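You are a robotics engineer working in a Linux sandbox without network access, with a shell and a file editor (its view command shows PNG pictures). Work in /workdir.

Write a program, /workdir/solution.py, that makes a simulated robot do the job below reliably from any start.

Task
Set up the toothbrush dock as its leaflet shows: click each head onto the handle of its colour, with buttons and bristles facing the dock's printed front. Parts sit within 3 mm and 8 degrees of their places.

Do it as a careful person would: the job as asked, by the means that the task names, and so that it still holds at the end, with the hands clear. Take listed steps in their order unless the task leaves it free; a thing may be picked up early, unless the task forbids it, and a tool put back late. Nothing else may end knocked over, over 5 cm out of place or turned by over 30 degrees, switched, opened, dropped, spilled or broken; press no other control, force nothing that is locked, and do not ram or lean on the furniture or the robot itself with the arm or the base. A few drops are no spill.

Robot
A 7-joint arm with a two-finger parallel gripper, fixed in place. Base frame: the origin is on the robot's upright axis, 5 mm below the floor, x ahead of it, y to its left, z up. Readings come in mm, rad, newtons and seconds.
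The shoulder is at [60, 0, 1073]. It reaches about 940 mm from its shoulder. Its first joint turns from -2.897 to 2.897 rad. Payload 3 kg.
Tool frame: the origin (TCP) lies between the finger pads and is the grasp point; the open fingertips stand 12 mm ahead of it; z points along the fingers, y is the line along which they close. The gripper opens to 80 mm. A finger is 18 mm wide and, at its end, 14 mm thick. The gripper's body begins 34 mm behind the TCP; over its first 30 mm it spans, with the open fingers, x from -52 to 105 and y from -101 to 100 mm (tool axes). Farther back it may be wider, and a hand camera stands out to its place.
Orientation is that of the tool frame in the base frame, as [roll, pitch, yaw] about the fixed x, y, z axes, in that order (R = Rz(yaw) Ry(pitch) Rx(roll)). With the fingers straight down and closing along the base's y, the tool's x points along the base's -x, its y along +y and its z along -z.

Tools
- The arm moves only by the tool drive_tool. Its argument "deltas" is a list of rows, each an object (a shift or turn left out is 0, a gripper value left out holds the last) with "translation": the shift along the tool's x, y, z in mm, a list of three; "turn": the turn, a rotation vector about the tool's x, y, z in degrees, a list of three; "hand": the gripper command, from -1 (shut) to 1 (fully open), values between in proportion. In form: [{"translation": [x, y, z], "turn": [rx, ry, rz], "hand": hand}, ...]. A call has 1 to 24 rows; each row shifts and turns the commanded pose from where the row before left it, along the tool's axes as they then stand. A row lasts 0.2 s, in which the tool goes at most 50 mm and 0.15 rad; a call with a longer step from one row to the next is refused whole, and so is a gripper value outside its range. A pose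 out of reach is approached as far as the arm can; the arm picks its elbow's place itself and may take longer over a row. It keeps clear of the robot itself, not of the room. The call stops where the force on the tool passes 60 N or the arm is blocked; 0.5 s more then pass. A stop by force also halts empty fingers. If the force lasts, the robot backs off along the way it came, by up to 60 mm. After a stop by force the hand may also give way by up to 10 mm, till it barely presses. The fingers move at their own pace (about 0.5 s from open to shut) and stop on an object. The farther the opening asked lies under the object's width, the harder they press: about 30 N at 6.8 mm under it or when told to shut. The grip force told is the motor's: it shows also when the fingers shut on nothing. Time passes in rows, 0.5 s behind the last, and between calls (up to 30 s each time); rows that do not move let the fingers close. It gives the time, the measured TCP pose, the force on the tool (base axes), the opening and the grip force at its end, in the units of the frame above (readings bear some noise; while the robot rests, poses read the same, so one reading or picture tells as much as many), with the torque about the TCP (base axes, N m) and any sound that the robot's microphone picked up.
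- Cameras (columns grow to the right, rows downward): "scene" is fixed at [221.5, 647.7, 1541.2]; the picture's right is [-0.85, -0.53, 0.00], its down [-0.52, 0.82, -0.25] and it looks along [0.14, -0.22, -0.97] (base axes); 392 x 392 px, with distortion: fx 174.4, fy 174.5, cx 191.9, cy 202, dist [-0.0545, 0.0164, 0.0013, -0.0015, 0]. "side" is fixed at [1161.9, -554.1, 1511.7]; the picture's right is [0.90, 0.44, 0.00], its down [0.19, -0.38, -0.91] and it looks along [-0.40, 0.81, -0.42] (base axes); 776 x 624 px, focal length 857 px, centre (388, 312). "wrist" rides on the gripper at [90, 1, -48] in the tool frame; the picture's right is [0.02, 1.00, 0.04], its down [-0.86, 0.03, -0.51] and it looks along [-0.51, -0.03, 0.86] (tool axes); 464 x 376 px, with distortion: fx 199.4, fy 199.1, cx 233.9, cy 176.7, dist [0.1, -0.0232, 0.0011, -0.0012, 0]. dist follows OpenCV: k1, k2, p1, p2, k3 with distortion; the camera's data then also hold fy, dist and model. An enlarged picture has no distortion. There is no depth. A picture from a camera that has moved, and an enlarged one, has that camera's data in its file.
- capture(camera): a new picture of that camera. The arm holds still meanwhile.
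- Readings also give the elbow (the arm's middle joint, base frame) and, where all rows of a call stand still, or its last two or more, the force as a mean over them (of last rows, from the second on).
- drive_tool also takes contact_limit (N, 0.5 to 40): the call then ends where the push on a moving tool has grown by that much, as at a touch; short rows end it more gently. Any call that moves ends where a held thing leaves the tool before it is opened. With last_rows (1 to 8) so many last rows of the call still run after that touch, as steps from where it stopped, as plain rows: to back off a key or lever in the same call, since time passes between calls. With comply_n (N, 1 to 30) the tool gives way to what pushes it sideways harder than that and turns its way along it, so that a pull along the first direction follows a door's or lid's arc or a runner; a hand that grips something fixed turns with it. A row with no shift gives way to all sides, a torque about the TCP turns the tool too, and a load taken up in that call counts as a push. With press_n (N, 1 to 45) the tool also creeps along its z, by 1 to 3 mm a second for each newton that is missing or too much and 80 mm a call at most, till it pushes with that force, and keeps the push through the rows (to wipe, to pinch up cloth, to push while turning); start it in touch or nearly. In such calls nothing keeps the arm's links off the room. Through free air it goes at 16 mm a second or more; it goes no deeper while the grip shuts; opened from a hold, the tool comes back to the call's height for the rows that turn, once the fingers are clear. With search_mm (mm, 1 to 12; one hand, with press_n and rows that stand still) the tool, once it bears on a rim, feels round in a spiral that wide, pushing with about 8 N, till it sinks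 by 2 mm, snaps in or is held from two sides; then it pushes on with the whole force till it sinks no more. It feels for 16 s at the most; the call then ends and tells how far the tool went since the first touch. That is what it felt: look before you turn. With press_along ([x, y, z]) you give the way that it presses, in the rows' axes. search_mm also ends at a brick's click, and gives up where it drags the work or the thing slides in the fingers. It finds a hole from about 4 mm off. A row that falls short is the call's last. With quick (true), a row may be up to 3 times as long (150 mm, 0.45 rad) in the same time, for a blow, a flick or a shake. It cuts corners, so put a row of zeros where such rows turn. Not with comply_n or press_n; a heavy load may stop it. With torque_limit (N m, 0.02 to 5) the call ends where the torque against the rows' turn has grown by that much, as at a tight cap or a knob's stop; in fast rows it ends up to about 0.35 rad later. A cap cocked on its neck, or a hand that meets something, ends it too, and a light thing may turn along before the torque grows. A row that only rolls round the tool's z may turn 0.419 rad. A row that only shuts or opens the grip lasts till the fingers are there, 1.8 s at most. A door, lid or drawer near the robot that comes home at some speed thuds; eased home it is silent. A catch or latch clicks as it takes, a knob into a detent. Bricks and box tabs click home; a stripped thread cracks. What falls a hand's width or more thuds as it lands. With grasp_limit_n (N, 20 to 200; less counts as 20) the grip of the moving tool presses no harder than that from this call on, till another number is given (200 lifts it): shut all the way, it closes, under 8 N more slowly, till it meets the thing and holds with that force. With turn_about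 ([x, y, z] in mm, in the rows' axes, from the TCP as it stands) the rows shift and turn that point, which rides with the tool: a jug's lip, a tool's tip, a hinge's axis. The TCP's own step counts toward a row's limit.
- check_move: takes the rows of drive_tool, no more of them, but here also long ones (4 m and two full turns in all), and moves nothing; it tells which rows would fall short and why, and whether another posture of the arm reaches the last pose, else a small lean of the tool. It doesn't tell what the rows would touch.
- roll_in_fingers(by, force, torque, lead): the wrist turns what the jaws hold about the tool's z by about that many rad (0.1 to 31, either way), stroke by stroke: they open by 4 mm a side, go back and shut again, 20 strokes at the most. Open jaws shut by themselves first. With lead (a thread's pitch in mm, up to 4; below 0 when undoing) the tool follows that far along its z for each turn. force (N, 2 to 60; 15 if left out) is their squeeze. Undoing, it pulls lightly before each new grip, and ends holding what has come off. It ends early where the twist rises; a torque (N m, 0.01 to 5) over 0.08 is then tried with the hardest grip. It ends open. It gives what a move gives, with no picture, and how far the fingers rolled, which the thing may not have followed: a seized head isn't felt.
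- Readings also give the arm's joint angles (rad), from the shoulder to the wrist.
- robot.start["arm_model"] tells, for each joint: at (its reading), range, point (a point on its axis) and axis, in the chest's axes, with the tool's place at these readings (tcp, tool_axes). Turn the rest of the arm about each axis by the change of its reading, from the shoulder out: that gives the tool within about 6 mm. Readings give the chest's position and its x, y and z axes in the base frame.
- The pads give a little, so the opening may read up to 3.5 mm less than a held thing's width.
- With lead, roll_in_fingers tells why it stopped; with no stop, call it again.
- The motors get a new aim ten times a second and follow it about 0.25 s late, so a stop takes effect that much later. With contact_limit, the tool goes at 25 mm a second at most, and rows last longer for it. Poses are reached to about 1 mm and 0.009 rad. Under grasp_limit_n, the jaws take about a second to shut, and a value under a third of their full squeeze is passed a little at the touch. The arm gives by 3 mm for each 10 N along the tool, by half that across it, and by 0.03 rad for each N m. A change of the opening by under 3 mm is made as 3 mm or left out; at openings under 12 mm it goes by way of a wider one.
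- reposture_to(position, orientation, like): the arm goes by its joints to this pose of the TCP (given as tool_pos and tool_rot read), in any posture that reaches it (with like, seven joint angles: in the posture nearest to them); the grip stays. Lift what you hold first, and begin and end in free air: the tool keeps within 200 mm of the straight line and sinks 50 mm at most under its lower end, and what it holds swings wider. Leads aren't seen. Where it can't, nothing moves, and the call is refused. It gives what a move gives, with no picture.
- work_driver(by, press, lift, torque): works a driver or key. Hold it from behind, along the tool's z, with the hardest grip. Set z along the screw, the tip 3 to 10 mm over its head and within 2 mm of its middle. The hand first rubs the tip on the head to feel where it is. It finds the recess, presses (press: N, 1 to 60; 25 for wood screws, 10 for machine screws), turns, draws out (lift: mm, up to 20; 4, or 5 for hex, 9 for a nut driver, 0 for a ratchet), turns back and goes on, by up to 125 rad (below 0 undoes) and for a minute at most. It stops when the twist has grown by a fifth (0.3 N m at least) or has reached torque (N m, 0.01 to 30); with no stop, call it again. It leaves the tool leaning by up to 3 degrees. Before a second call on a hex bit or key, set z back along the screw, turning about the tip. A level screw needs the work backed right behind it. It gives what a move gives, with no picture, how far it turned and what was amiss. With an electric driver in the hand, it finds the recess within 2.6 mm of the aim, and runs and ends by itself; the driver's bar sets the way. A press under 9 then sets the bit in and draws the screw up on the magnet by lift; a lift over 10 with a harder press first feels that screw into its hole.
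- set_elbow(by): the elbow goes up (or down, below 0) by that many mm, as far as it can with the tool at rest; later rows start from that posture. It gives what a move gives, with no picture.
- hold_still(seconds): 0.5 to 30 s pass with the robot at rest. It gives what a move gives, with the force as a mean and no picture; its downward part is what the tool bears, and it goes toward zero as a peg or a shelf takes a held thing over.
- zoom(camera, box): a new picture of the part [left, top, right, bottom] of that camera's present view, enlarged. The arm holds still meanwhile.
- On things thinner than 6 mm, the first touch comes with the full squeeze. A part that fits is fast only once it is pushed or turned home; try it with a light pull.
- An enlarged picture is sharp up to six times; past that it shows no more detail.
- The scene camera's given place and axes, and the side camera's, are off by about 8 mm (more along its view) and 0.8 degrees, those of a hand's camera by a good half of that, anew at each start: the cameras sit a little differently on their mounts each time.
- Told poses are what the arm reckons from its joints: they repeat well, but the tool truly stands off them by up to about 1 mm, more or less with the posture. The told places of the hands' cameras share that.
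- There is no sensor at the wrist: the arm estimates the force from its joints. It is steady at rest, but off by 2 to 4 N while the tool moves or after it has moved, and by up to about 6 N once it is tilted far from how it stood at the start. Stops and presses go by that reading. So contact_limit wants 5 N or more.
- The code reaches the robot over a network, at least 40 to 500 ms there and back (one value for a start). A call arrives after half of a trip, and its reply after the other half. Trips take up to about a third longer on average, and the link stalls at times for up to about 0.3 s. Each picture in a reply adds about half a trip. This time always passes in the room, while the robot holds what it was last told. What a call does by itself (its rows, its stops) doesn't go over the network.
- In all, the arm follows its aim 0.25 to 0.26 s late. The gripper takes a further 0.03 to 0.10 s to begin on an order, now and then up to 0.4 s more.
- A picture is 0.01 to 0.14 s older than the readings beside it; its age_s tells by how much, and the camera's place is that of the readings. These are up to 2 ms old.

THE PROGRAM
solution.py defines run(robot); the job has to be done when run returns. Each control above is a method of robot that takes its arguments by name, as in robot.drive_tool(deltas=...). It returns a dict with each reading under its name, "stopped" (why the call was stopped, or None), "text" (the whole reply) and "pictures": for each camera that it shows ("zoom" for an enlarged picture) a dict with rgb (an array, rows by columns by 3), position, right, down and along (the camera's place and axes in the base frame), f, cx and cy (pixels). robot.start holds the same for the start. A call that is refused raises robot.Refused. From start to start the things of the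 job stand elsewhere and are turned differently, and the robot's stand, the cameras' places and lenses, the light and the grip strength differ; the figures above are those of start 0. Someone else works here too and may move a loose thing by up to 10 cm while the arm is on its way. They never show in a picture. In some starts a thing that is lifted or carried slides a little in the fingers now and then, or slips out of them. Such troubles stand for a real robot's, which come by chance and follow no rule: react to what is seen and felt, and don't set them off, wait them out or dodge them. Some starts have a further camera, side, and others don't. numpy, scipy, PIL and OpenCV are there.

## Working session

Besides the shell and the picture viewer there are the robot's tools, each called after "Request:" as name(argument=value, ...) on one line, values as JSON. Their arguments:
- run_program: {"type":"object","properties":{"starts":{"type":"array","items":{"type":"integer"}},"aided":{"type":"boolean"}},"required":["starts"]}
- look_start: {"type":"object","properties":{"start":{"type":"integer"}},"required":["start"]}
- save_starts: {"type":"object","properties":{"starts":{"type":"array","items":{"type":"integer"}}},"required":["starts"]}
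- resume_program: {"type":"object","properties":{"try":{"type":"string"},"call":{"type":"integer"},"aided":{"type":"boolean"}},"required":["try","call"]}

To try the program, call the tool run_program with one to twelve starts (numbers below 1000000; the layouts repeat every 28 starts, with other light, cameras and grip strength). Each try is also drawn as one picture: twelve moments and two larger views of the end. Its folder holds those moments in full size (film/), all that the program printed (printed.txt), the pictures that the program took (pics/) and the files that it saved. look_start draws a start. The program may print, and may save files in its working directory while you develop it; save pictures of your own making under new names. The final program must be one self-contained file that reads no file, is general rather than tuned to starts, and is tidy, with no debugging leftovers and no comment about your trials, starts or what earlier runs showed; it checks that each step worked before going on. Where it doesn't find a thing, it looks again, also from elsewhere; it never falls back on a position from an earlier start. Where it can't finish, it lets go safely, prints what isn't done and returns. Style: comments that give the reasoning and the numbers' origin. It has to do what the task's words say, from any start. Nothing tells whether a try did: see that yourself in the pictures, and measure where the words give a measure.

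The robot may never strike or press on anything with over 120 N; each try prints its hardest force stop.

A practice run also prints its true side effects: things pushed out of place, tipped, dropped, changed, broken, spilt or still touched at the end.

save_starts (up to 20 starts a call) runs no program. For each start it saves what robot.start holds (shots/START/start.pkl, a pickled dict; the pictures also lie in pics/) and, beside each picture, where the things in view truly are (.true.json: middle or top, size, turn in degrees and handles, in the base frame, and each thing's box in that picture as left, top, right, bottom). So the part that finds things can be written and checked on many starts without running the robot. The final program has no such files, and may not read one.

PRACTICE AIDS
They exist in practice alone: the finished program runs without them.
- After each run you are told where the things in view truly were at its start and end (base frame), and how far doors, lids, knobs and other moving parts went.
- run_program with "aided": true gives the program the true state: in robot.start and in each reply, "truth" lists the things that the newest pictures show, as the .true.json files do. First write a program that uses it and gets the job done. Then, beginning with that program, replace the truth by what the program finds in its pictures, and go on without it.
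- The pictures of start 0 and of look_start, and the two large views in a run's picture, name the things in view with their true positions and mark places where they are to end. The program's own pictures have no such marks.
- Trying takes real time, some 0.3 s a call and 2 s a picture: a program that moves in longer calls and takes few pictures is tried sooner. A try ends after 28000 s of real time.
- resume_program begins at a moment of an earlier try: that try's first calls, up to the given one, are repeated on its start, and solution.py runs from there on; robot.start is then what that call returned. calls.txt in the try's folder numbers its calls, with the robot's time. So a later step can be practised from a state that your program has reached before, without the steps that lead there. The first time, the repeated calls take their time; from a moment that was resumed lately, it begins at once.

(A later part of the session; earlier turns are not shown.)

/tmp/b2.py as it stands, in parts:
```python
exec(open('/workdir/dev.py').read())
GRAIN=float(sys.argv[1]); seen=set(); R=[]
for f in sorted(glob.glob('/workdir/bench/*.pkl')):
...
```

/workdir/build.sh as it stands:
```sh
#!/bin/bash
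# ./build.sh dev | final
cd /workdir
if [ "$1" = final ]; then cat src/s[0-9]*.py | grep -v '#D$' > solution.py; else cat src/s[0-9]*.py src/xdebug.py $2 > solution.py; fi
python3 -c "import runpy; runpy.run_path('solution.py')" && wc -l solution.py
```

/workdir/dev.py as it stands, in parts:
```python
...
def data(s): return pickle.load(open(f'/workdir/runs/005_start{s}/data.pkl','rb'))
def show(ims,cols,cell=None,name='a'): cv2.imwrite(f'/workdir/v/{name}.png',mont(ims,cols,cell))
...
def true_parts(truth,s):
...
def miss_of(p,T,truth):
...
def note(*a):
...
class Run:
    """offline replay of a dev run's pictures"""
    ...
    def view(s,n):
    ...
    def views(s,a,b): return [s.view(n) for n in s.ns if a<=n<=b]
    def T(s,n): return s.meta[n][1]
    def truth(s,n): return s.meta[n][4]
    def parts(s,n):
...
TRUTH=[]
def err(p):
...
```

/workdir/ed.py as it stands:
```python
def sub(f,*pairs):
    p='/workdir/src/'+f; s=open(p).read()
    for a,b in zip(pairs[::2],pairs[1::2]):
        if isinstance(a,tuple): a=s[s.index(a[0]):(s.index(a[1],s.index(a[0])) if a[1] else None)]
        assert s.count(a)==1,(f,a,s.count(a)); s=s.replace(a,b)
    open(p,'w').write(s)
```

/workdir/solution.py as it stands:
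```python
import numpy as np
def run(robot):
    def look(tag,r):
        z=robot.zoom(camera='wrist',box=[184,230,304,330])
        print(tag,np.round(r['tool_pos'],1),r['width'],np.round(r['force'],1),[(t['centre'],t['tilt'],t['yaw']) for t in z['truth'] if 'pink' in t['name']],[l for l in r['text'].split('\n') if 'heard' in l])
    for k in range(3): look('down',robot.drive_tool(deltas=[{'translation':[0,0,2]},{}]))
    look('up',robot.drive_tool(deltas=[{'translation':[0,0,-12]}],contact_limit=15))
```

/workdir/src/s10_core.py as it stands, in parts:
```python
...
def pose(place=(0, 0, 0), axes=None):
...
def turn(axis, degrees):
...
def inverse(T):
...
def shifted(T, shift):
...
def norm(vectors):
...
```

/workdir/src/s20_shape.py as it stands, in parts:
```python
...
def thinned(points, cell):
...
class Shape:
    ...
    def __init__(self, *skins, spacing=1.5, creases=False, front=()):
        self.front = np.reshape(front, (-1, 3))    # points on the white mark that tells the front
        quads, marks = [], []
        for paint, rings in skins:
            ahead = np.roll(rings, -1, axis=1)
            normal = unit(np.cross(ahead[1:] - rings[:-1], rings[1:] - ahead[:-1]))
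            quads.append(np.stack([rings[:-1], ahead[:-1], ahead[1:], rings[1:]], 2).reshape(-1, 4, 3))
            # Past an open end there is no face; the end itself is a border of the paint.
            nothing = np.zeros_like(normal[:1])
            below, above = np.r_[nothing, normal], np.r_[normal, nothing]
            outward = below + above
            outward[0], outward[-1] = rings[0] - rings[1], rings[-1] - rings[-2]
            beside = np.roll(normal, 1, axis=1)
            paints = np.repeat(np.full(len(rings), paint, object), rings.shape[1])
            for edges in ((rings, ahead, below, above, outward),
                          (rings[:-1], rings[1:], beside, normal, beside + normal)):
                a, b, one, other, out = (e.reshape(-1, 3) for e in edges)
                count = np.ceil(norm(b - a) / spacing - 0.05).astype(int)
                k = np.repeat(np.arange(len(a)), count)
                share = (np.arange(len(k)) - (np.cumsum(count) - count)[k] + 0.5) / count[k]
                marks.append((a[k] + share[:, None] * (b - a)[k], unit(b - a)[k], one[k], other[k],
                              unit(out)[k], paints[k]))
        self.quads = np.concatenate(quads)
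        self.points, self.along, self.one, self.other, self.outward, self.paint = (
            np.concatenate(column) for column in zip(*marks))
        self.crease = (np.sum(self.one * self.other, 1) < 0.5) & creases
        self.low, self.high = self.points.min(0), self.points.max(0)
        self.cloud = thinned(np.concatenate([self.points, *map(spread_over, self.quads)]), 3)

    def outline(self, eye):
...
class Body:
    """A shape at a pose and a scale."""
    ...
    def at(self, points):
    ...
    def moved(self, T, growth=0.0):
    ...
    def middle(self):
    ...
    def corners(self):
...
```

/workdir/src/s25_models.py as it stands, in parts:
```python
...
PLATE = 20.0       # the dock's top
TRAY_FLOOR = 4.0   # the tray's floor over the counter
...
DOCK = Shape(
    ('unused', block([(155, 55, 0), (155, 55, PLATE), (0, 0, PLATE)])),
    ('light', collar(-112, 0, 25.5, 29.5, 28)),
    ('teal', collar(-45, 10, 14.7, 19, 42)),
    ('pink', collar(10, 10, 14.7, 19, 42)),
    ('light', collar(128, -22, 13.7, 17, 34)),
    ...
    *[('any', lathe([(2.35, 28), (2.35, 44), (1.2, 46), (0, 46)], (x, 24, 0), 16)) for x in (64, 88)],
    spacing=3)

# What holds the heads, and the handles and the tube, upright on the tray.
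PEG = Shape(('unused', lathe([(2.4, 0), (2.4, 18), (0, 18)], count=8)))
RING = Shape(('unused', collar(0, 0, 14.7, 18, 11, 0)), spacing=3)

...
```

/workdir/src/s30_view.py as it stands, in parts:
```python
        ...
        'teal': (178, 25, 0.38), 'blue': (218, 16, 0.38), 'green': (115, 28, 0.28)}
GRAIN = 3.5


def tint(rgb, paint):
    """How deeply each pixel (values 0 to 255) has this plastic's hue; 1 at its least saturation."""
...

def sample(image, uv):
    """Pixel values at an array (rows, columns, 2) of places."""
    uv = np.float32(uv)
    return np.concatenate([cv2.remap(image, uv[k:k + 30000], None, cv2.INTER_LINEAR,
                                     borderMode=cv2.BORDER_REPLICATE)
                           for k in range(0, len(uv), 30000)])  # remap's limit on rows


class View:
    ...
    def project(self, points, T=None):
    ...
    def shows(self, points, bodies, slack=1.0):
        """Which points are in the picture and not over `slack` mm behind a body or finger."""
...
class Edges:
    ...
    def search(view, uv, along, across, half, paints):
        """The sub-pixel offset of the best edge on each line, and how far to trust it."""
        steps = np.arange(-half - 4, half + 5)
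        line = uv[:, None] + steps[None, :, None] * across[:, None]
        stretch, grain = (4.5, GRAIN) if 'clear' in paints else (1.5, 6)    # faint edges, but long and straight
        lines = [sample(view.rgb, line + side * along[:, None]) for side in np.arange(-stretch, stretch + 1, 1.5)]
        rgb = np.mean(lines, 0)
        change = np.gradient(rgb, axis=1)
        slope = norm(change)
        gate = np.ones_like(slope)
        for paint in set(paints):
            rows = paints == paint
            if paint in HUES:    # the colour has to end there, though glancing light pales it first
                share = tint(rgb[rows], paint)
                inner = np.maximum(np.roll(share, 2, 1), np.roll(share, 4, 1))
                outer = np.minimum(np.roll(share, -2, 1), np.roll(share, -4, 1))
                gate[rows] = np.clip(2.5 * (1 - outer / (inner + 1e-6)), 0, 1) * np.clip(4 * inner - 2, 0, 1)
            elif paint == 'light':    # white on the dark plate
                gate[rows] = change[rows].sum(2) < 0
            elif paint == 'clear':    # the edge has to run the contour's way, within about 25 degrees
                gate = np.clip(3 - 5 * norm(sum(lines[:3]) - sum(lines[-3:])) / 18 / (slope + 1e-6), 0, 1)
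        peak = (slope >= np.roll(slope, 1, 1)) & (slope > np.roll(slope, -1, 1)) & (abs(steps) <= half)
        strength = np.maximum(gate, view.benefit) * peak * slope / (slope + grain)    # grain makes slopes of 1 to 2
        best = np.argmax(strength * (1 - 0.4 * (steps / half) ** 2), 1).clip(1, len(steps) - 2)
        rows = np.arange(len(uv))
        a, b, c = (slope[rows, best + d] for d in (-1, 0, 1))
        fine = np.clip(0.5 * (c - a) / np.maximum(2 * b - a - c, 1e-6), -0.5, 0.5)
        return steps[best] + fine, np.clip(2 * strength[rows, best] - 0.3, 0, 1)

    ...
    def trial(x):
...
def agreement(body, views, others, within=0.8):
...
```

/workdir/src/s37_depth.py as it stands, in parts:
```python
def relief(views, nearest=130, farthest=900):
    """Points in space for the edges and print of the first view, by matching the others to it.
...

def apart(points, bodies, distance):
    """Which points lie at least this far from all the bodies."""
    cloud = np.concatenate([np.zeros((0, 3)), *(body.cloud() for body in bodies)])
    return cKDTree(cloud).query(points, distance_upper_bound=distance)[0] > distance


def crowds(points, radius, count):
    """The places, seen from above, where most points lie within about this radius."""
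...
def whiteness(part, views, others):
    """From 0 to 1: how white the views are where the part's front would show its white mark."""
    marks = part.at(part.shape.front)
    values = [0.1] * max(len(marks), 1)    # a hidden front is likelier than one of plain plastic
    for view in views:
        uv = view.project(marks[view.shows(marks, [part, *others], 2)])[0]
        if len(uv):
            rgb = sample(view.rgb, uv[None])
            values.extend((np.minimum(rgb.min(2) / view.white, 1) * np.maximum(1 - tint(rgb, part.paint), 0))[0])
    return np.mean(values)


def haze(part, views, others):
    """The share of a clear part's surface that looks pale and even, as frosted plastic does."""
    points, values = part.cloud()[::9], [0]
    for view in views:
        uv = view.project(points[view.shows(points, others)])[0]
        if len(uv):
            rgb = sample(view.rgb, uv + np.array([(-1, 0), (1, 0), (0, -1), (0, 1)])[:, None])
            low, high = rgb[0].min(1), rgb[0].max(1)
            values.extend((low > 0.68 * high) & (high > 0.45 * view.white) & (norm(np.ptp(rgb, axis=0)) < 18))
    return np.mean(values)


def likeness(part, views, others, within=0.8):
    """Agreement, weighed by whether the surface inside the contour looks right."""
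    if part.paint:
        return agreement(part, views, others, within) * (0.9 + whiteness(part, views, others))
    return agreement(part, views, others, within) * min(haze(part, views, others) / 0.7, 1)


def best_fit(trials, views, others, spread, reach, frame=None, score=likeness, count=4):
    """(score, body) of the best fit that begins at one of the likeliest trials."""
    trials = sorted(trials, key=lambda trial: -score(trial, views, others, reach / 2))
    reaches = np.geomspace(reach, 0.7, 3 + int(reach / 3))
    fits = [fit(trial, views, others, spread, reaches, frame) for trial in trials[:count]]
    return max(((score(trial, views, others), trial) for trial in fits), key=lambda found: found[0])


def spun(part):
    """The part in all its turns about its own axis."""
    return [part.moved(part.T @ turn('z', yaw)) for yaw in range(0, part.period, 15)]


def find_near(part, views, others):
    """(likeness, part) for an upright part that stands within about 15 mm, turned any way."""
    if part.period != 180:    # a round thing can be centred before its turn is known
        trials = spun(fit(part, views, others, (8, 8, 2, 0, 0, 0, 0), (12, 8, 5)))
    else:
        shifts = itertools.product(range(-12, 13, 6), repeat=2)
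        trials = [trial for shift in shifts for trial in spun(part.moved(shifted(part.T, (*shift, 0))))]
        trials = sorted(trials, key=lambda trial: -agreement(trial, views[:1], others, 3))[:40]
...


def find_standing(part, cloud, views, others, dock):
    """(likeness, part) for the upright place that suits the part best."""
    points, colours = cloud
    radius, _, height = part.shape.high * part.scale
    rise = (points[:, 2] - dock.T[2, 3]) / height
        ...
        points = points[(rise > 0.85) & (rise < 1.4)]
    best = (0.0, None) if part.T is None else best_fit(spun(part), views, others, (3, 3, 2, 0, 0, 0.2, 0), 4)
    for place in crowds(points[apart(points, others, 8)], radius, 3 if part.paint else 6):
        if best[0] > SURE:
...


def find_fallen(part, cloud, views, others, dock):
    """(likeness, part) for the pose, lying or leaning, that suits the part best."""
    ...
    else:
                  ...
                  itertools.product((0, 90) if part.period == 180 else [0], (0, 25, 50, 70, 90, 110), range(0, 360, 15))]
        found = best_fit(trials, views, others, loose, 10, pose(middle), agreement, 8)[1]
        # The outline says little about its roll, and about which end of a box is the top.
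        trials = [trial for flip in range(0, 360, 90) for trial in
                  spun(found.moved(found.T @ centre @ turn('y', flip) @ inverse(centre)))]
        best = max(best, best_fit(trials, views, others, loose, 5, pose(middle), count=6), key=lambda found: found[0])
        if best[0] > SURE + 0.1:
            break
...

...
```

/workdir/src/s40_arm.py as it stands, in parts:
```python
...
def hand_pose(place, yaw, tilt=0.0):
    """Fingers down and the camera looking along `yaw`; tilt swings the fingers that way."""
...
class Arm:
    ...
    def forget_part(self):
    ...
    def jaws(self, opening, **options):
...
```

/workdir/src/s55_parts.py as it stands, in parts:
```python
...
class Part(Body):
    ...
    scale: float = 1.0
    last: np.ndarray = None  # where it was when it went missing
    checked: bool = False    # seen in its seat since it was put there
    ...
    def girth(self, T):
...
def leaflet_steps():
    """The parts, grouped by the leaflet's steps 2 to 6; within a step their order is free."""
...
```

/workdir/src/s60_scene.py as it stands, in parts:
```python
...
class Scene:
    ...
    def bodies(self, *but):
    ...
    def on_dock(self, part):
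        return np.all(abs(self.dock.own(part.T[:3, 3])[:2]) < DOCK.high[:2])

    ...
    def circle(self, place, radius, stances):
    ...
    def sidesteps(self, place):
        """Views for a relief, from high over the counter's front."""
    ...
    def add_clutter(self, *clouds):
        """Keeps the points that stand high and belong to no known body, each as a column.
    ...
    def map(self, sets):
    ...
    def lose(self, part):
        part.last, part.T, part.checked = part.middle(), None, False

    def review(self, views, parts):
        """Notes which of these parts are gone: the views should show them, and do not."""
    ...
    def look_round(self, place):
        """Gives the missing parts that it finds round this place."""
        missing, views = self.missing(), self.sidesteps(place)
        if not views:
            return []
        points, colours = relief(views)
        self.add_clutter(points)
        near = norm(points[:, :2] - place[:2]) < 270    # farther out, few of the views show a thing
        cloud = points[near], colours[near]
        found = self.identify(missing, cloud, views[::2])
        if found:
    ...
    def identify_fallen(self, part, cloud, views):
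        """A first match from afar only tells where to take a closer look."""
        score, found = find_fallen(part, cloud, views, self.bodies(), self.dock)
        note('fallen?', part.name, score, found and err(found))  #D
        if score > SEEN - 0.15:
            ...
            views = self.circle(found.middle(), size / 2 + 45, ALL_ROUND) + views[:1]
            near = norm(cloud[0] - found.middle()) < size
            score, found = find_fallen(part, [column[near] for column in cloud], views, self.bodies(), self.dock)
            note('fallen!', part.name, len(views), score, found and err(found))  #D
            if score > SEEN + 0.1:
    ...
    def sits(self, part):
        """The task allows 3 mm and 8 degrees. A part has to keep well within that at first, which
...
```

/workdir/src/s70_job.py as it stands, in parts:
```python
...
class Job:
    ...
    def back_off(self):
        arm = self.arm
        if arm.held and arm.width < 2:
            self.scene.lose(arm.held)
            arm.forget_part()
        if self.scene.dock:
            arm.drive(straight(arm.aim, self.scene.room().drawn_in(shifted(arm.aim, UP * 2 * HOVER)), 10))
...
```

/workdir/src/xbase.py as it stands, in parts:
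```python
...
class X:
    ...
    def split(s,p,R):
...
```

View /workdir/v/a.png

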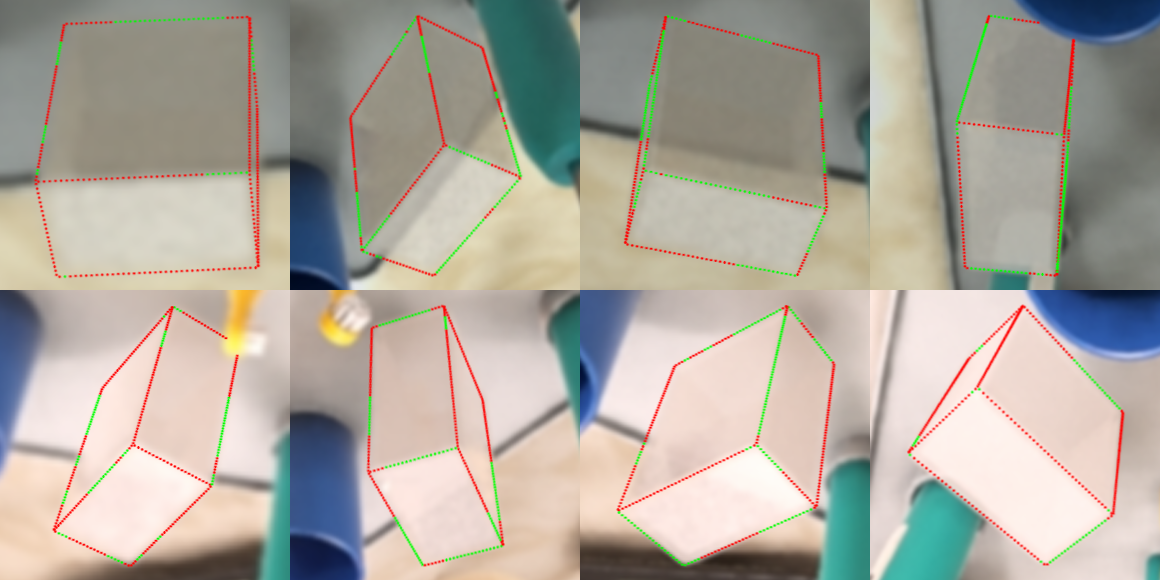

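```bash
cd /workdir && python3 - <<'E'
exec(open('ed.py').read())
sub('s30_view.py',"GRAIN = 3.5\n","","(4.5, GRAIN)","(4.5, 3.5)",
"def sample(image, uv):",'''def pale(rgb):
    return rgb.min(-1) > 0.68 * rgb.max(-1)


def sample(image, uv):''')
sub('s25_models.py',"# What holds the heads,",'''

def floor_at(points):
    """The height on which a thing stands at these places of the dock's frame."""
    return np.where(np.all(abs(points[..., :2]) < DOCK.high[:2], -1), PLATE, TRAY_FLOOR)


# What holds the heads,''',"    spacing=3)\n\n\n\ndef floor","    spacing=3)\n\n\ndef floor")
sub('s37_depth.py',
("            low, high = rgb[0].min(1)","    return np.mean(values)\n\n\ndef likeness"),
"            values.extend(pale(rgb[0]) & (rgb[0].max(1) > 0.45 * view.white) & (norm(np.ptp(rgb, axis=0)) < 18))\n",
"    return agreement(part, views, others, within) * min(haze(part, views, others) / 0.7, 1)",
"    # Both sides of a clear wall show, so its edges are less sharp.\n    return agreement(part, views, others, max(within, 1.3)) * min(haze(part, views, others) / 0.75, 1)",
("def find_standing(","    best = (0.0, None) if part.T is None"),
'''def suiting(part, cloud, others):
    """The cloud's points that have the part's colour and belong to nothing known."""
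    points, colours = cloud
    if part.paint:
        return points[(tint(colours[None], part.paint)[0] > 1) & apart(points, others, 5)]
    return points[pale(colours) & apart(points, others, 13)]    # a thing's depth spreads to the ground round it


def find_standing(part, cloud, views, others, dock):
    """(likeness, part) for the upright place that suits the part best."""
    points = suiting(part, cloud, others)
    radius, height = part.shape.high[0] * part.scale, part.shape.high[2]
    rise = (dock.own(points)[:, 2] - floor_at(dock.own(points))) / height
    low, high = (0.2, 1.4) if part.paint else (0.88, 1.15)    # of the clear cover, the top shows best
''',
("    for place in crowds(points[apart(points, others, 8)]","def find_fallen"),
'''    for place in crowds(points[(rise > low) & (rise < high)], radius, 3 if part.paint else 8):
        if best[0] > SURE:
            break
        foot = dock.own((*place, 0))
        foot[2] = floor_at(foot)
        best = max(best, find_near(part.moved(pose(dock.at(foot))), views, others), key=lambda found: found[0])
    return best


''',
("    points, colours = cloud\n    rise = points[:, 2] - dock.T[2, 3]","    best = (0.0, None)\n    for place in crowds(points, np.ptp"),
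'''    points, loose = suiting(part, cloud, others), (6, 6, 6, 0.2, 0.2, 0.2, 0)
    rise = dock.own(points)[:, 2] - floor_at(dock.own(points))
    points = points[(rise > (-30 if part.paint else 19)) & (rise < 110)]
    heights = part.shape.points[part.shape.paint == (part.paint or 'clear'), 2] * part.scale
    centre = pose(UP * (heights.min() + heights.max()) / 2)
''',
"        found = best_fit(trials, views, others, loose, 10, pose(middle), agreement, 8)[1]\n",
'''        if not part.paint:    # its points all lie on its upper edges
            top = np.percentile(crowd[:, 2], 85)
            trials = [trial.moved(shifted(trial.T, UP * (top - trial.corners()[:, 2].max()))) for trial in trials]
        found = best_fit(trials, views, others, loose, 10, pose(middle), agreement if part.paint else likeness, 8)[1]
''')
sub('s60_scene.py',
"        return np.all(abs(self.dock.own(part.T[:3, 3])[:2]) < DOCK.high[:2])","        return floor_at(self.dock.own(part.T[:3, 3])) == PLATE")
sub('s70_job.py',
"        if arm.held and arm.width < 2:\n            self.scene.lose(arm.held)\n            arm.forget_part()\n",
"        if arm.held:\n            arm.jaws(0)    # the fingers may still be closing on nothing\n            if arm.width < 2:\n                self.scene.lose(arm.held)\n                arm.forget_part()\n")
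E
sed -i 's/GRAIN=float(sys.argv\[1\]); //' /tmp/b2.py
cat > /tmp/b3.py <<'E'
exec(open('/workdir/dev.py').read())
for f in sorted(glob.glob('/workdir/bench/019_start68*.pkl'))[1:]:
    b=pickle.load(open(f,'rb')); r=Run(b['run']); TRUTH=r.truth(b['g'][0]); P=r.parts(b['g'][0]); p=P['cover']; O=[r.dock]+[x for x in P.values() if x.T is not None]
    far=[r.view(n) for n in b['g'][::2]]; k=norm((b['P']-r.dock.at((-337,132,0)))[:,:2])<200; t=time.time()
    s,g=find_fallen(p,(b['P'][k],b['C'][k]),far,O,r.dock); print(f[-7:],k.sum(),round(s,2),g and err(g),g and g.T[:3,2],round(time.time()-t))
E
(python3 /tmp/b2.py > /tmp/o1 & python3 /tmp/b3.py > /tmp/o2; wait; cat /tmp/o1 | sed 's/haze....[0-9]//g'; echo; cat /tmp/o2)
```

```text
10 0.81 0.82  false 0.33   | 11 0.71 0.79  false 0.31   | 12 0.77 0.80  false 0.08   | 13 0.82 0.81  false 0.07   | 3 0.82 0.77  false 0.39   | 5 0.86 0.81  false 0.42   | 7 0.91 0.85  false 0.34   | 8 0.85 0.83  false 0.36   | 9 0.74 0.82  false 0.20   | 0 0.83 0.82  false 0.27   | 34 0.59 0.71  false 0.34   | 35 0.72 0.78  false 0.39   | 40 0.83 0.85  false 0.06   | 67 0.72 0.81  false 0.36   | 68 0.77 0.84  false 0.17  err -1.0 0.8 -3.1 yaw 1 | 69 0.42 0.37  false 0.07 FAR WRONG err -13.9 9.9 -1.2 yaw 90 | 84 0.80 0.84  false 0.23   | 
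221.pkl 10914 0.29 err 260.1 -17.0 21.3 yaw 50 tilt 162/90 [-0.29  0.08 -0.95] 21
244.pkl 35482 0.57 err 16.9 8.7 -4.8 yaw -0 tilt 96/90 [-0.93 -0.37 -0.1 ] 25
264.pkl 34378 0.77 err 3.8 2.2 -5.6 yaw 3 tilt 90/90 [0.91 0.42 0.01] 27
284.pkl 31646 0.57 err 7.6 8.9 -8.5 yaw -1 tilt 92/90 [-0.93 -0.36 -0.03] 27
318.pkl 6057 0.1 err 252.6 21.4 15.3 yaw -87 tilt 52/90 [ 0.79 -0.04  0.61] 7
337.pkl 0 0.0 None None 0
```

```bash
cd /workdir && cat > /tmp/a.py <<'E'
exec(open('/workdir/dev.py').read())
ims=[]
for f,lo,hi in (('019_start69_050',72,94),('019_start34',72,94),('019_start68_244',19,110)):
    b=pickle.load(open(sorted(glob.glob(f'/workdir/bench/{f}*'))[0],'rb')); r=Run(b['run']); TRUTH=r.truth(b['g'][0]); TP=true_parts(TRUTH,r.dock.scale); O=[r.dock]+[x for n,x in TP if 'clear' not in n]
    c=np.array([t['centre'] for t in TRUTH if 'clear' in t['name']][0]); p=leaflet_steps()[1][0]
    P=suiting(p,(b['P'],b['C']),O); h=r.dock.own(P)[:,2]-4; k=(h>lo)&(h<hi)&(norm((P-c)[:,:2])<150); P=P[k]; h=h[k]; im=np.full((360,360,3),255,np.uint8)
    col=cv2.applyColorMap(np.uint8((h-lo)/(hi-lo)*255)[:,None],cv2.COLORMAP_TURBO)[:,0]
    for q,cc in zip(P,col): cv2.circle(im,tuple(np.int32((q-c)[:2]*1.2+180)),1,tuple(map(int,cc)),-1)
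    for i,q in enumerate(crowds(P,28 if lo>20 else 40,4)): cv2.putText(im,str(i),tuple(np.int32((q-c[:2])*1.2+[175,185])),0,.6,(0,0,0),2)
    cv2.drawMarker(im,(180,180),(255,0,255)); ims.append(im)
show(ims,3,(360,360))
E
python3 /tmp/a.py
```

```text
(no output)
```

View /workdir/v/a.png

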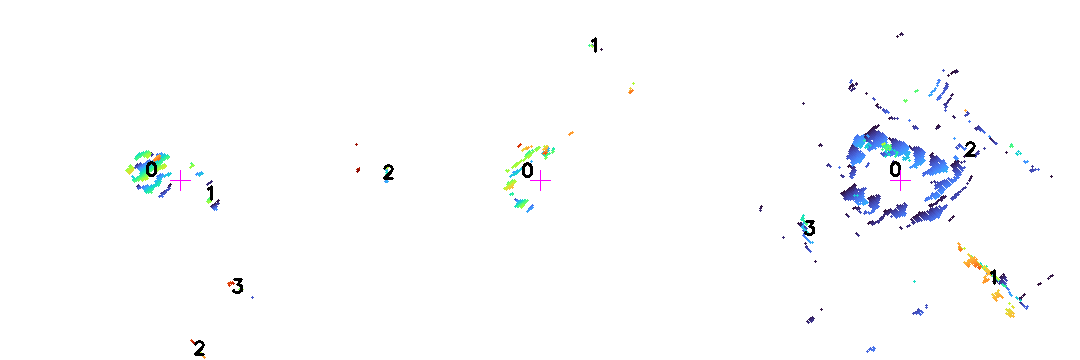

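```bash
cd /workdir && python3 - <<'E'
exec(open('ed.py').read())
sub('s37_depth.py',
("def find_near(","def suiting"),
'''def climb(part, variants, views, others, spread):
    """(likeness, part) by fits from variants of the best match so far, since parallel edges make false peaks."""
    best = (0.0, part)
    while True:
        found = best_fit(variants(best[1]), views, others, spread, 5, pose(best[1].middle()), count=6)
        if not max(best[0] + 0.02, 0.3) < found[0] < SURE + 0.05:
            return max(best, found, key=lambda match: match[0])
        best = found


def find_near(part, views, others):
    """(likeness, part) for an upright part that stands within about 25 mm, turned any way."""
    def variants(part):
        shifts = itertools.product(range(-12, 13, 6), repeat=2)
        trials = [trial for shift in shifts for trial in spun(part.moved(shifted(part.T, (*shift, 0))))]
        return sorted(trials, key=lambda trial: -agreement(trial, views[:1], others, 3))[:40]

    if part.period == 180:
        return climb(part, variants, views, others, (5, 5, 2, 0, 0, 0.2, 0))
    centred = fit(part, views, others, (8, 8, 2, 0, 0, 0, 0), (12, 8, 5))    # being round, its turn can wait
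    return best_fit(spun(centred), views, others, (5, 5, 2, 0, 0, 0.2, 0), 5)


''',
("    best = (0.0, None)\n    for place in crowds(points, np.ptp","        crowd = "),
'''
    def variants(part):
        """The outline says little about its roll, and about which end of a box is the top."""
        turns = [part.moved(part.T @ centre @ turn('y', flip) @ inverse(centre)) for flip in range(0, 360, 90)]
        shifts = itertools.product((0, -7, 7), (0, -7, 7), (0, -8, 8, -16, 16))
        return sum(map(spun, turns), [part.moved(part.T @ pose(shift)) for shift in shifts])

    best = (0.0, None)
    for place in crowds(points, np.ptp(heights) / 2, 3 if part.paint else 5):
''',
("        # The outline says little about its roll, and about which end of a box is the top.\n        trials","        if best[0] > SURE + 0.1"),
"        best = max(best, climb(found, variants, views, others, loose), key=lambda found: found[0])\n",
"        if best[0] > SURE + 0.1:","        if best[0] > SURE:",
"3 if part.paint else 8","3 if part.paint else 6")
E
(time python3 /tmp/b2.py > /tmp/o1 & python3 /tmp/b3.py > /tmp/o2; wait; cat /tmp/o1 | sed 's/haze....[0-9]//g; s/ false//g'; echo; cat /tmp/o2)
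```

```text
10 0.81 0.82  0.45   | 11 0.71 0.79  0.28   | 12 0.77 0.80  0.08   | 13 0.82 0.81  0.07   | 3 0.82 0.77  0.39   | 5 0.86 0.81  0.44   | 7 0.91 0.85  0.40   | 8 0.85 0.82  0.41   | 9 0.75 0.82  0.20   | 0 0.83 0.82  0.27   | 34 0.59 0.71  0.44   | 35 0.72 0.78  0.41   | 40 0.83 0.85  0.06   | 67 0.71 0.81  0.39   | 68 0.77 0.84  0.17  err -1.0 0.8 -3.2 yaw 1 | 69 0.71 0.73  0.07   | 84 0.80 0.83  0.23   | 
221.pkl 10914 0.3 err 260.2 -16.2 20.9 yaw 50 tilt 162/90 [-0.29  0.09 -0.95] 21
244.pkl 35482 0.83 err 0.2 0.4 -3.0 yaw 1 tilt 90/90 [-0.92 -0.39 -0.01] 5
264.pkl 34378 0.77 err 4.6 2.5 -6.4 yaw 3 tilt 90/90 [0.91 0.42 0.01] 8
284.pkl 31646 0.78 err 0.1 2.2 -5.2 yaw 2 tilt 89/90 [-0.92 -0.4   0.02] 8
318.pkl 6057 0.11 err 271.0 16.7 17.8 yaw -82 tilt 55/90 [ 0.82 -0.02  0.57] 8
337.pkl 0 0.0 None None 0
real	3m21.412s
user	3m20.108s
sys	0m0.107s
```

```bash
cd /workdir && python3 - <<'E'
exec(open('ed.py').read())
sub('s60_scene.py',
"""        missing, views = self.missing(), self.sidesteps(place)
        if not views:
            return []
""","""        views = self.sidesteps(place)
        if not views:
            return []
        # What falls may knock its neighbours over.
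        self.review(views[::2], [part for part in self.bodies(self.dock) if norm(part.middle() - place) < 270])
        missing = self.missing()
""",
"""        score, found = find_fallen(part, cloud, views, self.bodies(), self.dock)
        note('fallen?'""","""        if not part.paint and part.last is not None:    # much is as pale as the cover, but a box does not roll far
            cloud = within(cloud, part.last, 180)
        score, found = find_fallen(part, cloud, views, self.bodies(), self.dock)
        note('fallen?'""",
"""            near = norm(cloud[0] - found.middle()) < size
            score, found = find_fallen(part, [column[near] for column in cloud], views, self.bodies(), self.dock)
""","""            score, found = find_fallen(part, within(cloud, found.middle(), size), views, self.bodies(), self.dock)
""",
"""        points, colours = relief(views)
        self.add_clutter(points)
        near = norm(points[:, :2] - place[:2]) < 270    # farther out, few of the views show a thing
        cloud = points[near], colours[near]
""","""        cloud = relief(views)
        self.add_clutter(cloud[0])
        cloud = within(cloud, place, 270)    # farther out, few of the views show a thing
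""")
sub('s37_depth.py',"def apart(",'''def within(cloud, place, radius):
    """The points, with their colours, that lie this near a place as seen from above."""
    near = norm(cloud[0][:, :2] - place[:2]) < radius
    return cloud[0][near], cloud[1][near]


def apart(''')
E
cat > src/xresume.py <<'E'


# ---- resume harness: RESUME=(run, call of a picture whose part poses are right, lost part or None)
_init=Job.__init__
def init(self,robot):
    name,n,lost=RESUME; D=pickle.load(open(f'/workdir/runs/{name}/data.pkl','rb')); now=robot.start; robot.start=D['start']
    _init(self,robot); a,s=self.arm,self.scene; a.reply=robot.r.hold_still(seconds=0.5); a.aim=a.T
    s.dock=Body(DOCK,*D['dock']); s.measured=True; self.eye.mount=D['mount']; s.clutter=D['clutter']
    n0=[int(l.split()[0]) for l in open(f'/workdir/runs/{name}/log.txt') if ' plan ' in l][0]
    for p,T0,T in zip(self.parts,[q for q in D['pics'] if q[0]>n0][0][3],[q for q in D['pics'] if q[0]<=n][-1][3]):
        p.T,p.scale=T,s.dock.scale; s.homes.append(T0[:3,3]); p.checked=s.sits(p)
        if p.stand: s.stands.append(Body(p.stand,T0,p.scale))
        if p.name==lost: s.lose(p); p.last=a.T[:3,3]
    c=D['clutter']; c=c[cKDTree(np.array(s.homes)[:,:2]).query(c[:,:2])[0]>70]; s.clouds=[c]
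Job.__init__=init
E
cat > res.sh <<'E'
./build.sh dev src/xresume.py; echo "RESUME=('$1',$2,'$3')" >> solution.py
[ -n "$4" ] && cat >> solution.py <<F
_ls=Job.work
def work(self):
    self.steps=self.steps[:$4]; return _ls(self)
Job.work=work
F
python3 -c "import runpy; runpy.run_path('solution.py')"
E
bash res.sh 019_start68 198 cover 2
```

```text
1932 solution.py
```

Request:
resume_program(try="019_start68", call=199, aided=true)

```text
start 68: the program ran to its end; ended at 919 s after 234 calls; force stops 0; side effects: none; picture: runs/024_start68/film.png
truly, at the start (base frame, mm): toothbrush dock middle [687.0, 283.0, 838.0], turned -40.0 degrees; teal toothbrush handle middle [471.0, 657.0, 888.0], turned -57.0 degrees; pink toothbrush handle middle [433.0, 704.0, 888.0], turned -99.0 degrees; yellow brush head middle [370.0, 648.0, 851.0], turned 166.0 degrees; yellow brush head middle [415.0, 587.0, 851.0], turned -76.0 degrees; clear brush cover middle [511.0, 603.0, 859.0], turned 108.0 degrees; floss box middle [454.0, 513.0, 840.0], turned 121.0 degrees; toothpaste tube middle [491.0, 480.0, 873.0], turned 24.0 degrees; rinse cup middle [539.0, 524.0, 854.0], turned -42.0 degrees; teal brush head middle [383.0, 622.0, 851.0], turned 26.0 degrees; pink brush head middle [431.0, 562.0, 851.0], turned -121.0 degrees
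truly, at the end (base frame, mm): toothbrush dock middle [687.0, 283.0, 838.0], turned -40.0 degrees; teal toothbrush handle middle [470.0, 656.0, 888.0], turned -57.0 degrees; pink toothbrush handle middle [432.0, 703.0, 888.0], turned -98.0 degrees; yellow brush head middle [766.0, 245.0, 874.0], turned -41.0 degrees; yellow brush head middle [748.0, 260.0, 874.0], turned -40.0 degrees; clear brush cover middle [449.0, 595.0, 835.0], turned 112.0 degrees; floss box middle [454.0, 512.0, 840.0], turned 121.0 degrees; toothpaste tube middle [491.0, 478.0, 873.0], turned 25.0 degrees; rinse cup middle [539.0, 524.0, 854.0], turned -42.0 degrees; teal brush head middle [622.0, 297.0, 867.0], turned 123.0 degrees; pink brush head middle [387.0, 548.0, 829.0], turned -45.0 degrees; toothbrush tray middle [458.0, 592.0, 825.0], turned -51.0 degrees; scale tare button middle [637.0, 645.0, 834.0], slid to -0.0 (shut 0.0, open 2.0); sponge middle [497.0, 831.0, 832.0]; scale middle [640.0, 747.0, 824.0], turned -34.0 degrees; tumbler middle [738.0, 588.0, 860.0], turned -85.0 degrees
truly, parts that move: left drawer slides from 0 (shut) to 340 (open) mm: 0 at the start, 0 to 0 on the way, 0 at the end; tape cover turns from 0 (shut) to 115 (open) degrees: -0 at the start, -0 to -0 on the way, -0 at the end; scale tare button slides from 0 (shut) to 2 (open) mm: -0 at the start, -0 to -0 on the way, -0 at the end; printer power key slides from 0 (shut) to 2 (open) mm: -0 at the start, -0 to -0 on the way, -0 at the end; next name key slides from 0 (shut) to 2 (open) mm: -0 at the start, -0 to -0 on the way, -0 at the end; print key slides from 0 (shut) to 2 (open) mm: -0 at the start, -0 to -0 on the way, -0 at the end; soap dispenser pump slides from 0 (shut) to 13 (open)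 mm: -0 at the start, -0 to -0 on the way, -0 at the end
Stopped: the fingers did not close on the cover.
Not done: the cover has not been seen in its place.
Not done: the toothpaste tube has not been seen in its place.
Not done: the floss box has not been seen in its place.
Not done: the cup has not been seen in its place.
Not done: the teal handle has not been seen in its place.
Not done: the pink handle has not been seen in its place.
Not done: the teal head has not been seen in its place.
Not done: the pink head has not been seen in its place.
```

```bash
cd /workdir && d=$(ls -d runs/* | tail -1); echo $d; grep -v "push\|dock anew" $d/log.txt | cut -c1-130 | head -50
```

```text
runs/024_start68
16  review pink head 0.00 463.96
16 found pink head 3 0.69 err 50.6 154.6 20.9 yaw 45 tilt 0/83
16 found cover 3 0.40 err 281.9 -25.7 21.1 yaw 56 tilt 0/90
25 found pink head 5 0.65 err -20.1 -14.9 21.0 yaw 76 tilt 0/83
25 found cover 5 0.46 err 269.4 -19.0 22.8 yaw 34 tilt 0/90
25 fallen? cover 0.49 err -16.9 9.0 -5.5 yaw -89 tilt 88/90
35 fallen! cover 5 0.84 err -0.4 -0.0 -0.9 yaw 1 tilt 89/90
35 plan cover 1 inf None None None
35 room teal head 25 [0.0 0.0 0.0 -2.8 56.7] [-62.0 -34.0 20.0]
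40  see [0.3 0.8 -0.2 0.0 0.0 -2.6] 0.86 err -1.7 0.3 -1.7 yaw 5 tilt 0/0
43  see [0.4 0.1 -0.3 0.0 0.0 -1.3] 0.84 err -1.5 0.5 -2.0 yaw 3 tilt 0/0
46  shut 11.40 12.29 58.90
50  held [-0.2 -1.2 0.1 -1.6 0.2 -0.0] 0.92 err -1.2 0.3 -1.9 yaw 3 tilt 1/2 11.20 58.90
51  base [-0.1 0.0 -0.3 -0.0 -0.0 0.0] 0.92
53  held [-0.6 -0.9 0.2 -1.4 0.6 -0.1] 0.93 err -1.6 0.8 -2.2 yaw 2 tilt 1/0 11.20 58.40
54  base [0.0 -0.3 -0.3 -0.0 -0.0 0.0] 0.86
65 plan cover 1 20.92 [90.0 -71.9 0.0 0.0 48.0] [-112.0 0.0 28.0] 0.00
70  see [-0.5 0.9 -1.0 2.0 0.4 0.4] 0.84 err 0.5 0.5 -1.5 yaw 0 tilt 91/90
73  see [0.5 0.2 0.3 -0.0 -0.6 0.3] 0.79 err 0.2 0.3 -1.3 yaw -1 tilt 91/90
76  shut 55.10 50.71 21.80
77 TROUBLE the fingers did not close on the cover
95  review pink head 0.66 433.14
95 found cover 3 0.37 err 262.0 -21.3 22.0 yaw -9 tilt 0/90
95 fallen? cover 0.82 err 0.6 1.7 -5.2 yaw 1 tilt 92/90
104 fallen! cover 5 0.91 err -1.0 -0.2 -1.3 yaw 0 tilt 91/90
104 plan cover 1 25.46 [90.0 -73.7 0.0 0.0 48.0] [-112.0 0.0 28.0] 0.00
110  see [-0.1 0.1 -1.3 0.2 -0.2 -1.1] 0.83 err 0.1 0.6 -1.3 yaw 0 tilt 91/90
113  see [-0.0 0.1 -0.1 0.2 -0.0 -0.2] 0.81 err 0.2 0.7 -1.3 yaw 0 tilt 91/90
116  shut 55.20 50.71 22.70
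117 TROUBLE the fingers did not close on the cover
135  review pink head 0.66 432.67
135 found cover 3 0.35 err 239.8 -24.3 21.8 yaw -9 tilt 0/90
135 fallen? cover 0.77 err -0.1 0.1 -3.4 yaw 1 tilt 91/90
144 fallen! cover 5 0.91 err -1.1 -0.3 -1.4 yaw 0 tilt 91/90
144 plan cover 1 29.57 [90.0 -73.8 0.0 0.0 48.0] [-112.0 0.0 28.0] 0.00
150  see [-0.2 0.1 -1.5 0.1 -0.1 -0.5] 0.82 err 0.2 0.6 -1.3 yaw 0 tilt 91/90
153  see [-0.5 0.0 -0.3 0.4 0.7 -0.1] 0.79 err 0.5 0.7 -1.5 yaw 1 tilt 91/90
156  shut 55.10 50.71 23.30
157 TROUBLE the fingers did not close on the cover
161 MOVED clear brush cover 2.83 [448.0 597.0 835.0] [450.0 595.0 835.0] 112.00 90 tcp [646.0 273.1 1065.0]
175  review pink head 0.64 431.50
175 found cover 3 0.38 err 267.9 -16.8 22.2 yaw -11 tilt 0/90
175 fallen? cover 0.79 err 0.9 2.1 -6.2 yaw 1 tilt 92/90
184 fallen! cover 5 0.91 err -1.3 -0.2 -1.3 yaw 0 tilt 91/90
184 plan cover 1 27.41 [90.0 -74.0 0.0 0.0 65.3] [-112.0 0.0 28.0] 0.00
189  review teal handle 0.59 120.02
190  see [-1.1 -0.1 -2.0 0.1 0.9 -1.0] 0.83 err 0.4 1.0 -1.5 yaw 1 tilt 91/90
191 !! stopped in row 5: the force on the tool changed by as much as was asked; the commanded pose now lies on the row's line, as 
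192 TROUBLE a move ended early (stopped in row 5: the force on the tool changed by as much as was asked; the commanded pose now li
210  review pink head 0.64 435.49
```

```bash
cd /workdir && cat > /tmp/a.py <<'E'
exec(open('/workdir/dev.py').read())
r=Run('024_start68'); print(len(r.files),len(r.d['pics']))
for n in (40,110,150,190): print(r.parts(n)['cover'].T[:3,2])
for n,q,p,rot,el,w in r.d['q']:
    if n in(72,152,191): print(n,r.parts(190)['cover'].own(p),r.dock.own(p))
c=r.parts(110)['cover']; ims=[]
for n in [n for n in r.ns if 96<=n<=104]:
    v=r.view(n); im=np.uint8(np.clip((v.rgb[...,::-1]-120)*2,0,255)).copy(); cv2.putText(im,'top',tuple(np.int32(v.project(c.at((0,0,95)))[0])),0,.6,(0,0,255),2); ims.append(im)
show(ims,2,(464,376))
E
python3 /tmp/a.py
```

```text
80 80
[-0.92 -0.38  0.02]
[-0.93 -0.38 -0.01]
[-0.92 -0.38 -0.01]
[-0.93 -0.38 -0.02]
72 [-2.49  3.16 50.22] [-404.54   82.97   23.21]
152 [-3.02  3.37 49.32] [-404.6    84.01   23.42]
191 [-1.55 14.78 66.87] [-411.73   67.72   34.56]
```

View /workdir/v/a.png

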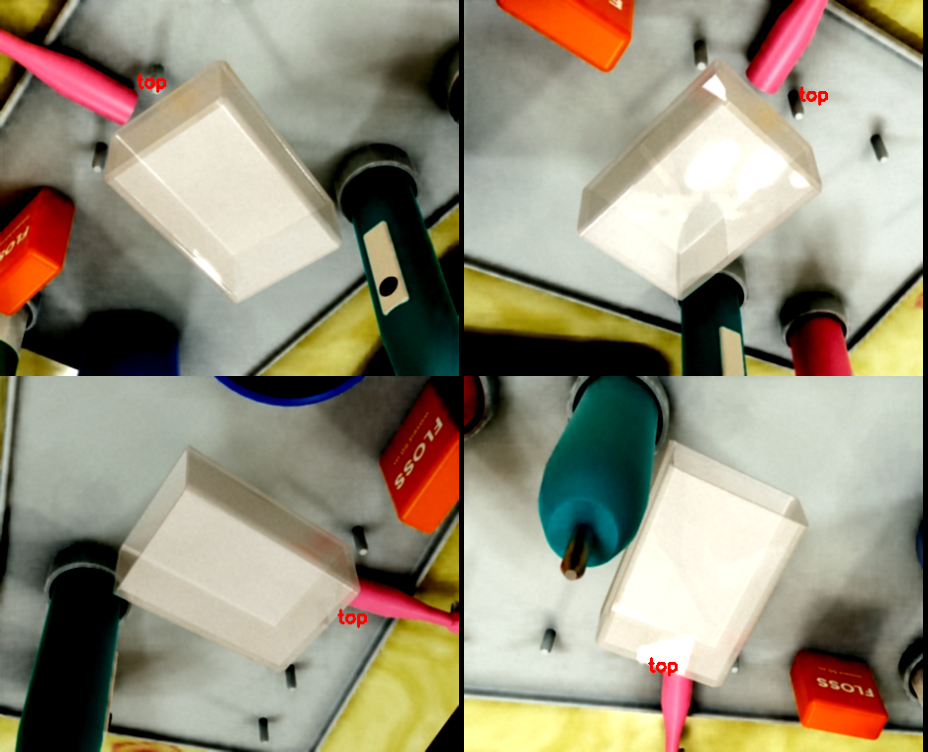

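```bash
cd /workdir && cat > /tmp/e.py <<'E'
exec(open('/workdir/dev.py').read())
def cue(part,views,others):
    out=[]
    for view in views:
        tones=[]
        for z in (0,41,81):
            pts=part.at(list(itertools.product(range(-22,23,4),range(-10,11,4),[z]))); uv=view.project(pts[view.shows(pts,others)])[0]
            if len(uv)>20: rgb=sample(view.rgb,uv[None])[0]; tones.append(np.median(rgb/rgb.sum(1,keepdims=True),0))
        if len(tones)==3: out.append(1000*(norm(tones[0]-tones[1])-norm(tones[2]-tones[1])))
    return np.array(out)
def test(c,V,O):
    fl=fit(c.moved(c.T@pose((0,0,81.5*c.scale))@turn('y',180)),V,O,(3,3,3,.1,.1,.1,0),frame=pose(c.middle()))
    print('%.3f %.3f'%(likeness(c,V,O),likeness(fl,V,O)),cue(c,V,O).round(0))
if len(sys.argv)==1:
  r=Run('024_start68')
  for a,b,n in ((26,35,40),(96,104,110)):
    P=r.parts(n); c=P['cover']; test(c,r.views(a,b),[r.dock]+[p for p in P.values() if p is not c and p.T is not None])
  for rn in ('019_start34','019_start69','019_start67','019_start84','014_start5','015_start9'):
    b=pickle.load(open(sorted(glob.glob(f'/workdir/bench/{rn}*'))[0],'rb')); r=Run(rn); TP=true_parts(r.truth(b['g'][0]),r.dock.scale); c=[x for n,x in TP if 'clear' in n][0]; O=[r.dock]+[x for n,x in TP if x is not c]
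    p=leaflet_steps()[1][0]; p.scale=r.dock.scale; p.T=c.T; V=[r.view(n) for n in b['close']]; test(fit(p,V,O,(3,3,2,0,0,.1,0)),V,O)
E
python3 /tmp/e.py
```

```text
0.896 0.915 [-11. -13.  -3.  -4.]
0.936 0.931 [-12. -14.  -2.  -2.]
0.717 0.670 [-11.  -7.   0.   1.]
0.727 0.650 [-10.  -9. -13.  21.]
0.833 0.714 [-14. -14.   2.   1.]
0.828 0.721 [-6. -2. -0.  7.]
0.785 0.679 [-8. -5. -4.  1.]
0.831 0.730 [-8. -5.  1.  3.]
```

```bash
cd /workdir && python3 - <<'E'
exec(open('ed.py').read())
sub('s20_shape.py',
"        self.cloud = thinned(np.concatenate([self.points, *map(spread_over, self.quads)]), 3)\n",
"        cloud = np.concatenate([self.points, *map(spread_over, self.quads)])\n        self.cloud = thinned(cloud[np.argsort(-np.max(abs(cloud[:, :2]) / self.high[:2], 1), kind='stable')], 3)    # outer walls first\n")
sub('s37_depth.py',
("def likeness(","def spun"),
'''def likeness(part, views, others, within=0.8):
    """From 0 to 1: how well the views show the part at its pose."""
    if part.paint:
        return agreement(part, views, others, within)
    # Both sides of a clear wall show, so its edges are less sharp.
    return agreement(part, views, others, max(within, 1.3)) * min(haze(part, views, others) / 0.75, 1)


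def best_fit(trials, views, others, spread, reach, frame=None, score=likeness, count=4):
    """(score, part) of the best fit that begins at one of the likeliest trials.

    By likeness, the white mark has a say in which is best, as it alone may tell the front."""
    def merit(trial, within=0.8):
        return score(trial, views, others, within) * (0.9 + whiteness(trial, views, others) if score is likeness else 1)

    trials = sorted(trials, key=lambda trial: -merit(trial, reach / 2))
    reaches = np.geomspace(reach, 0.7, 3 + int(reach / 3))
    best = max((fit(trial, views, others, spread, reaches, frame) for trial in trials[:count]), key=merit)
    return score(best, views, others), best


''',
"            return max(best, found, key=lambda match: match[0])\n        best = found","            return found if found[0] > best[0] - 0.05 else best\n        best = found")
sub('s60_scene.py',"part.last, part.T, part.checked = part.middle(), None, False","part.last, part.T, part.checked = part.T[:3, 3], None, False")
sub('s55_parts.py',"# where it was when it went missing","# where its foot was when it went missing")
E
cat > /tmp/b4.py <<'E'
exec(open('/workdir/dev.py').read())
seen=set(); F=[]
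for f in sorted(glob.glob('/workdir/bench/*.pkl')):
    s=os.path.basename(f).split('_')[1]
    if s not in seen: seen.add(s); F.append(f)
for f in F[int(sys.argv[1])::2]:
    b=pickle.load(open(f,'rb')); r=Run(b['run']); TRUTH=r.truth(b['g'][0]); far=[r.view(n) for n in b['g'][::2]]; close=far[:1]+[r.view(n) for n in b['close']]
    cl=within((b['P'],b['C']),r.dock.at((-390,30,0)),270); ps=sorted(sum(leaflet_steps(),[]),key=lambda part: (not part.paint, -part.shape.high[2])); out=[]; bad=[]
    for V in (far,close):
        for p in ps:
            p.scale=r.dock.scale; s,g=find_standing(p,cl,V,[r.dock]+[q for q in ps if q is not p and q.T is not None],r.dock); p.T=g.T if s>.5 else None; out.append('%d'%(100*s))
            m=miss_of(p,g.T,TRUTH)
            if V is close and (norm(m[:2])>3 or abs(m[3])>8 and p.name!='cup'): bad.append((p.name,m))
        out.append('|')
    print(b['run'][9:],*out,bad)
print([p.name for p in ps])
E
(python3 /tmp/b4.py 0 > /tmp/o1 & python3 /tmp/b4.py 1 > /tmp/o2; wait; head -n -1 /tmp/o1; cat /tmp/o2); python3 -c "
exec(open('/workdir/dev.py').read())
for p in sum(leaflet_steps(),[])[1:7]: print(p.name,sorted({round(g.width) for g in p.grips}))
print(leaflet_steps()[1][0].girth(hand_pose((0,0,50),90,70)))"
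```

```text
10 81 78 85 76 20 20 88 82 96 80 | 84 84 81 86 21 21 85 87 95 82 | [('right yellow head', array([  62.02,  257.36,    0.55, -105.83])), ('left yellow head', array([  62.02,  257.36,    0.55, -105.83]))]
12 79 76 74 91 94 90 84 90 97 76 | 85 85 78 91 91 93 87 90 97 79 | []
3 83 79 82 93 91 92 92 85 91 82 | 80 82 83 84 91 89 89 88 96 77 | []
7 78 82 57 79 90 89 84 85 94 90 | 76 81 72 77 90 89 85 91 93 84 | []
9 84 88 81 85 94 94 88 89 94 74 | 84 86 82 86 93 94 91 89 96 81 | []
34 83 84 75 90 91 92 87 86 95 58 | 79 84 76 90 91 93 87 88 97 71 | []
40 77 79 72 94 92 91 80 90 97 82 | 84 83 75 90 89 92 83 90 97 84 | []
68 79 74 72 94 92 91 79 89 96 77 | 82 82 74 89 90 90 84 91 95 84 | []
84 87 82 72 90 93 93 90 85 95 77 | 78 84 77 87 90 89 88 89 97 83 | []
11 71 83 84 68 88 23 75 83 96 71 | 72 83 76 81 90 15 87 78 96 79 | [('left yellow head', array([-19.39, 184.63,   0.05,  41.81]))]
13 84 80 88 92 90 94 89 86 97 82 | 83 81 84 85 92 92 88 89 95 81 | [('pink handle', array([ 0.53, -0.62,  0.04, 46.15]))]
5 76 81 74 91 88 92 87 91 96 77 | 85 81 80 86 88 90 88 87 94 81 | []
8 81 83 42 88 92 89 88 90 97 84 | 82 85 27 87 93 91 89 89 95 82 | [('toothpaste tube', array([-62.95, 324.85,  -1.95, -83.1 ]))]
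0 78 82 66 87 93 93 91 82 91 82 | 80 83 76 86 88 92 88 90 97 82 | []
35 78 81 77 88 82 89 92 81 86 71 | 84 82 81 82 88 89 89 84 89 78 | []
67 75 82 80 94 92 29 75 84 95 71 | 72 82 77 83 89 19 87 84 98 81 | [('left yellow head', array([-35.02, 198.07,   0.12, -79.99]))]
69 82 71 83 90 89 93 82 78 96 70 | 78 77 82 79 91 91 88 84 95 72 | [('pink handle', array([  1.07,  -0.07,   0.89, -58.78]))]
['teal handle', 'pink handle', 'toothpaste tube', 'cup', 'right yellow head', 'left yellow head', 'teal head', 'pink head', 'floss box', 'cover']
left yellow head [13]
cover [32, 56]
toothpaste tube [9, 10, 12, 13]
floss box [16, 38]
cup [56]
teal handle [26, 27, 28]
55.8
```

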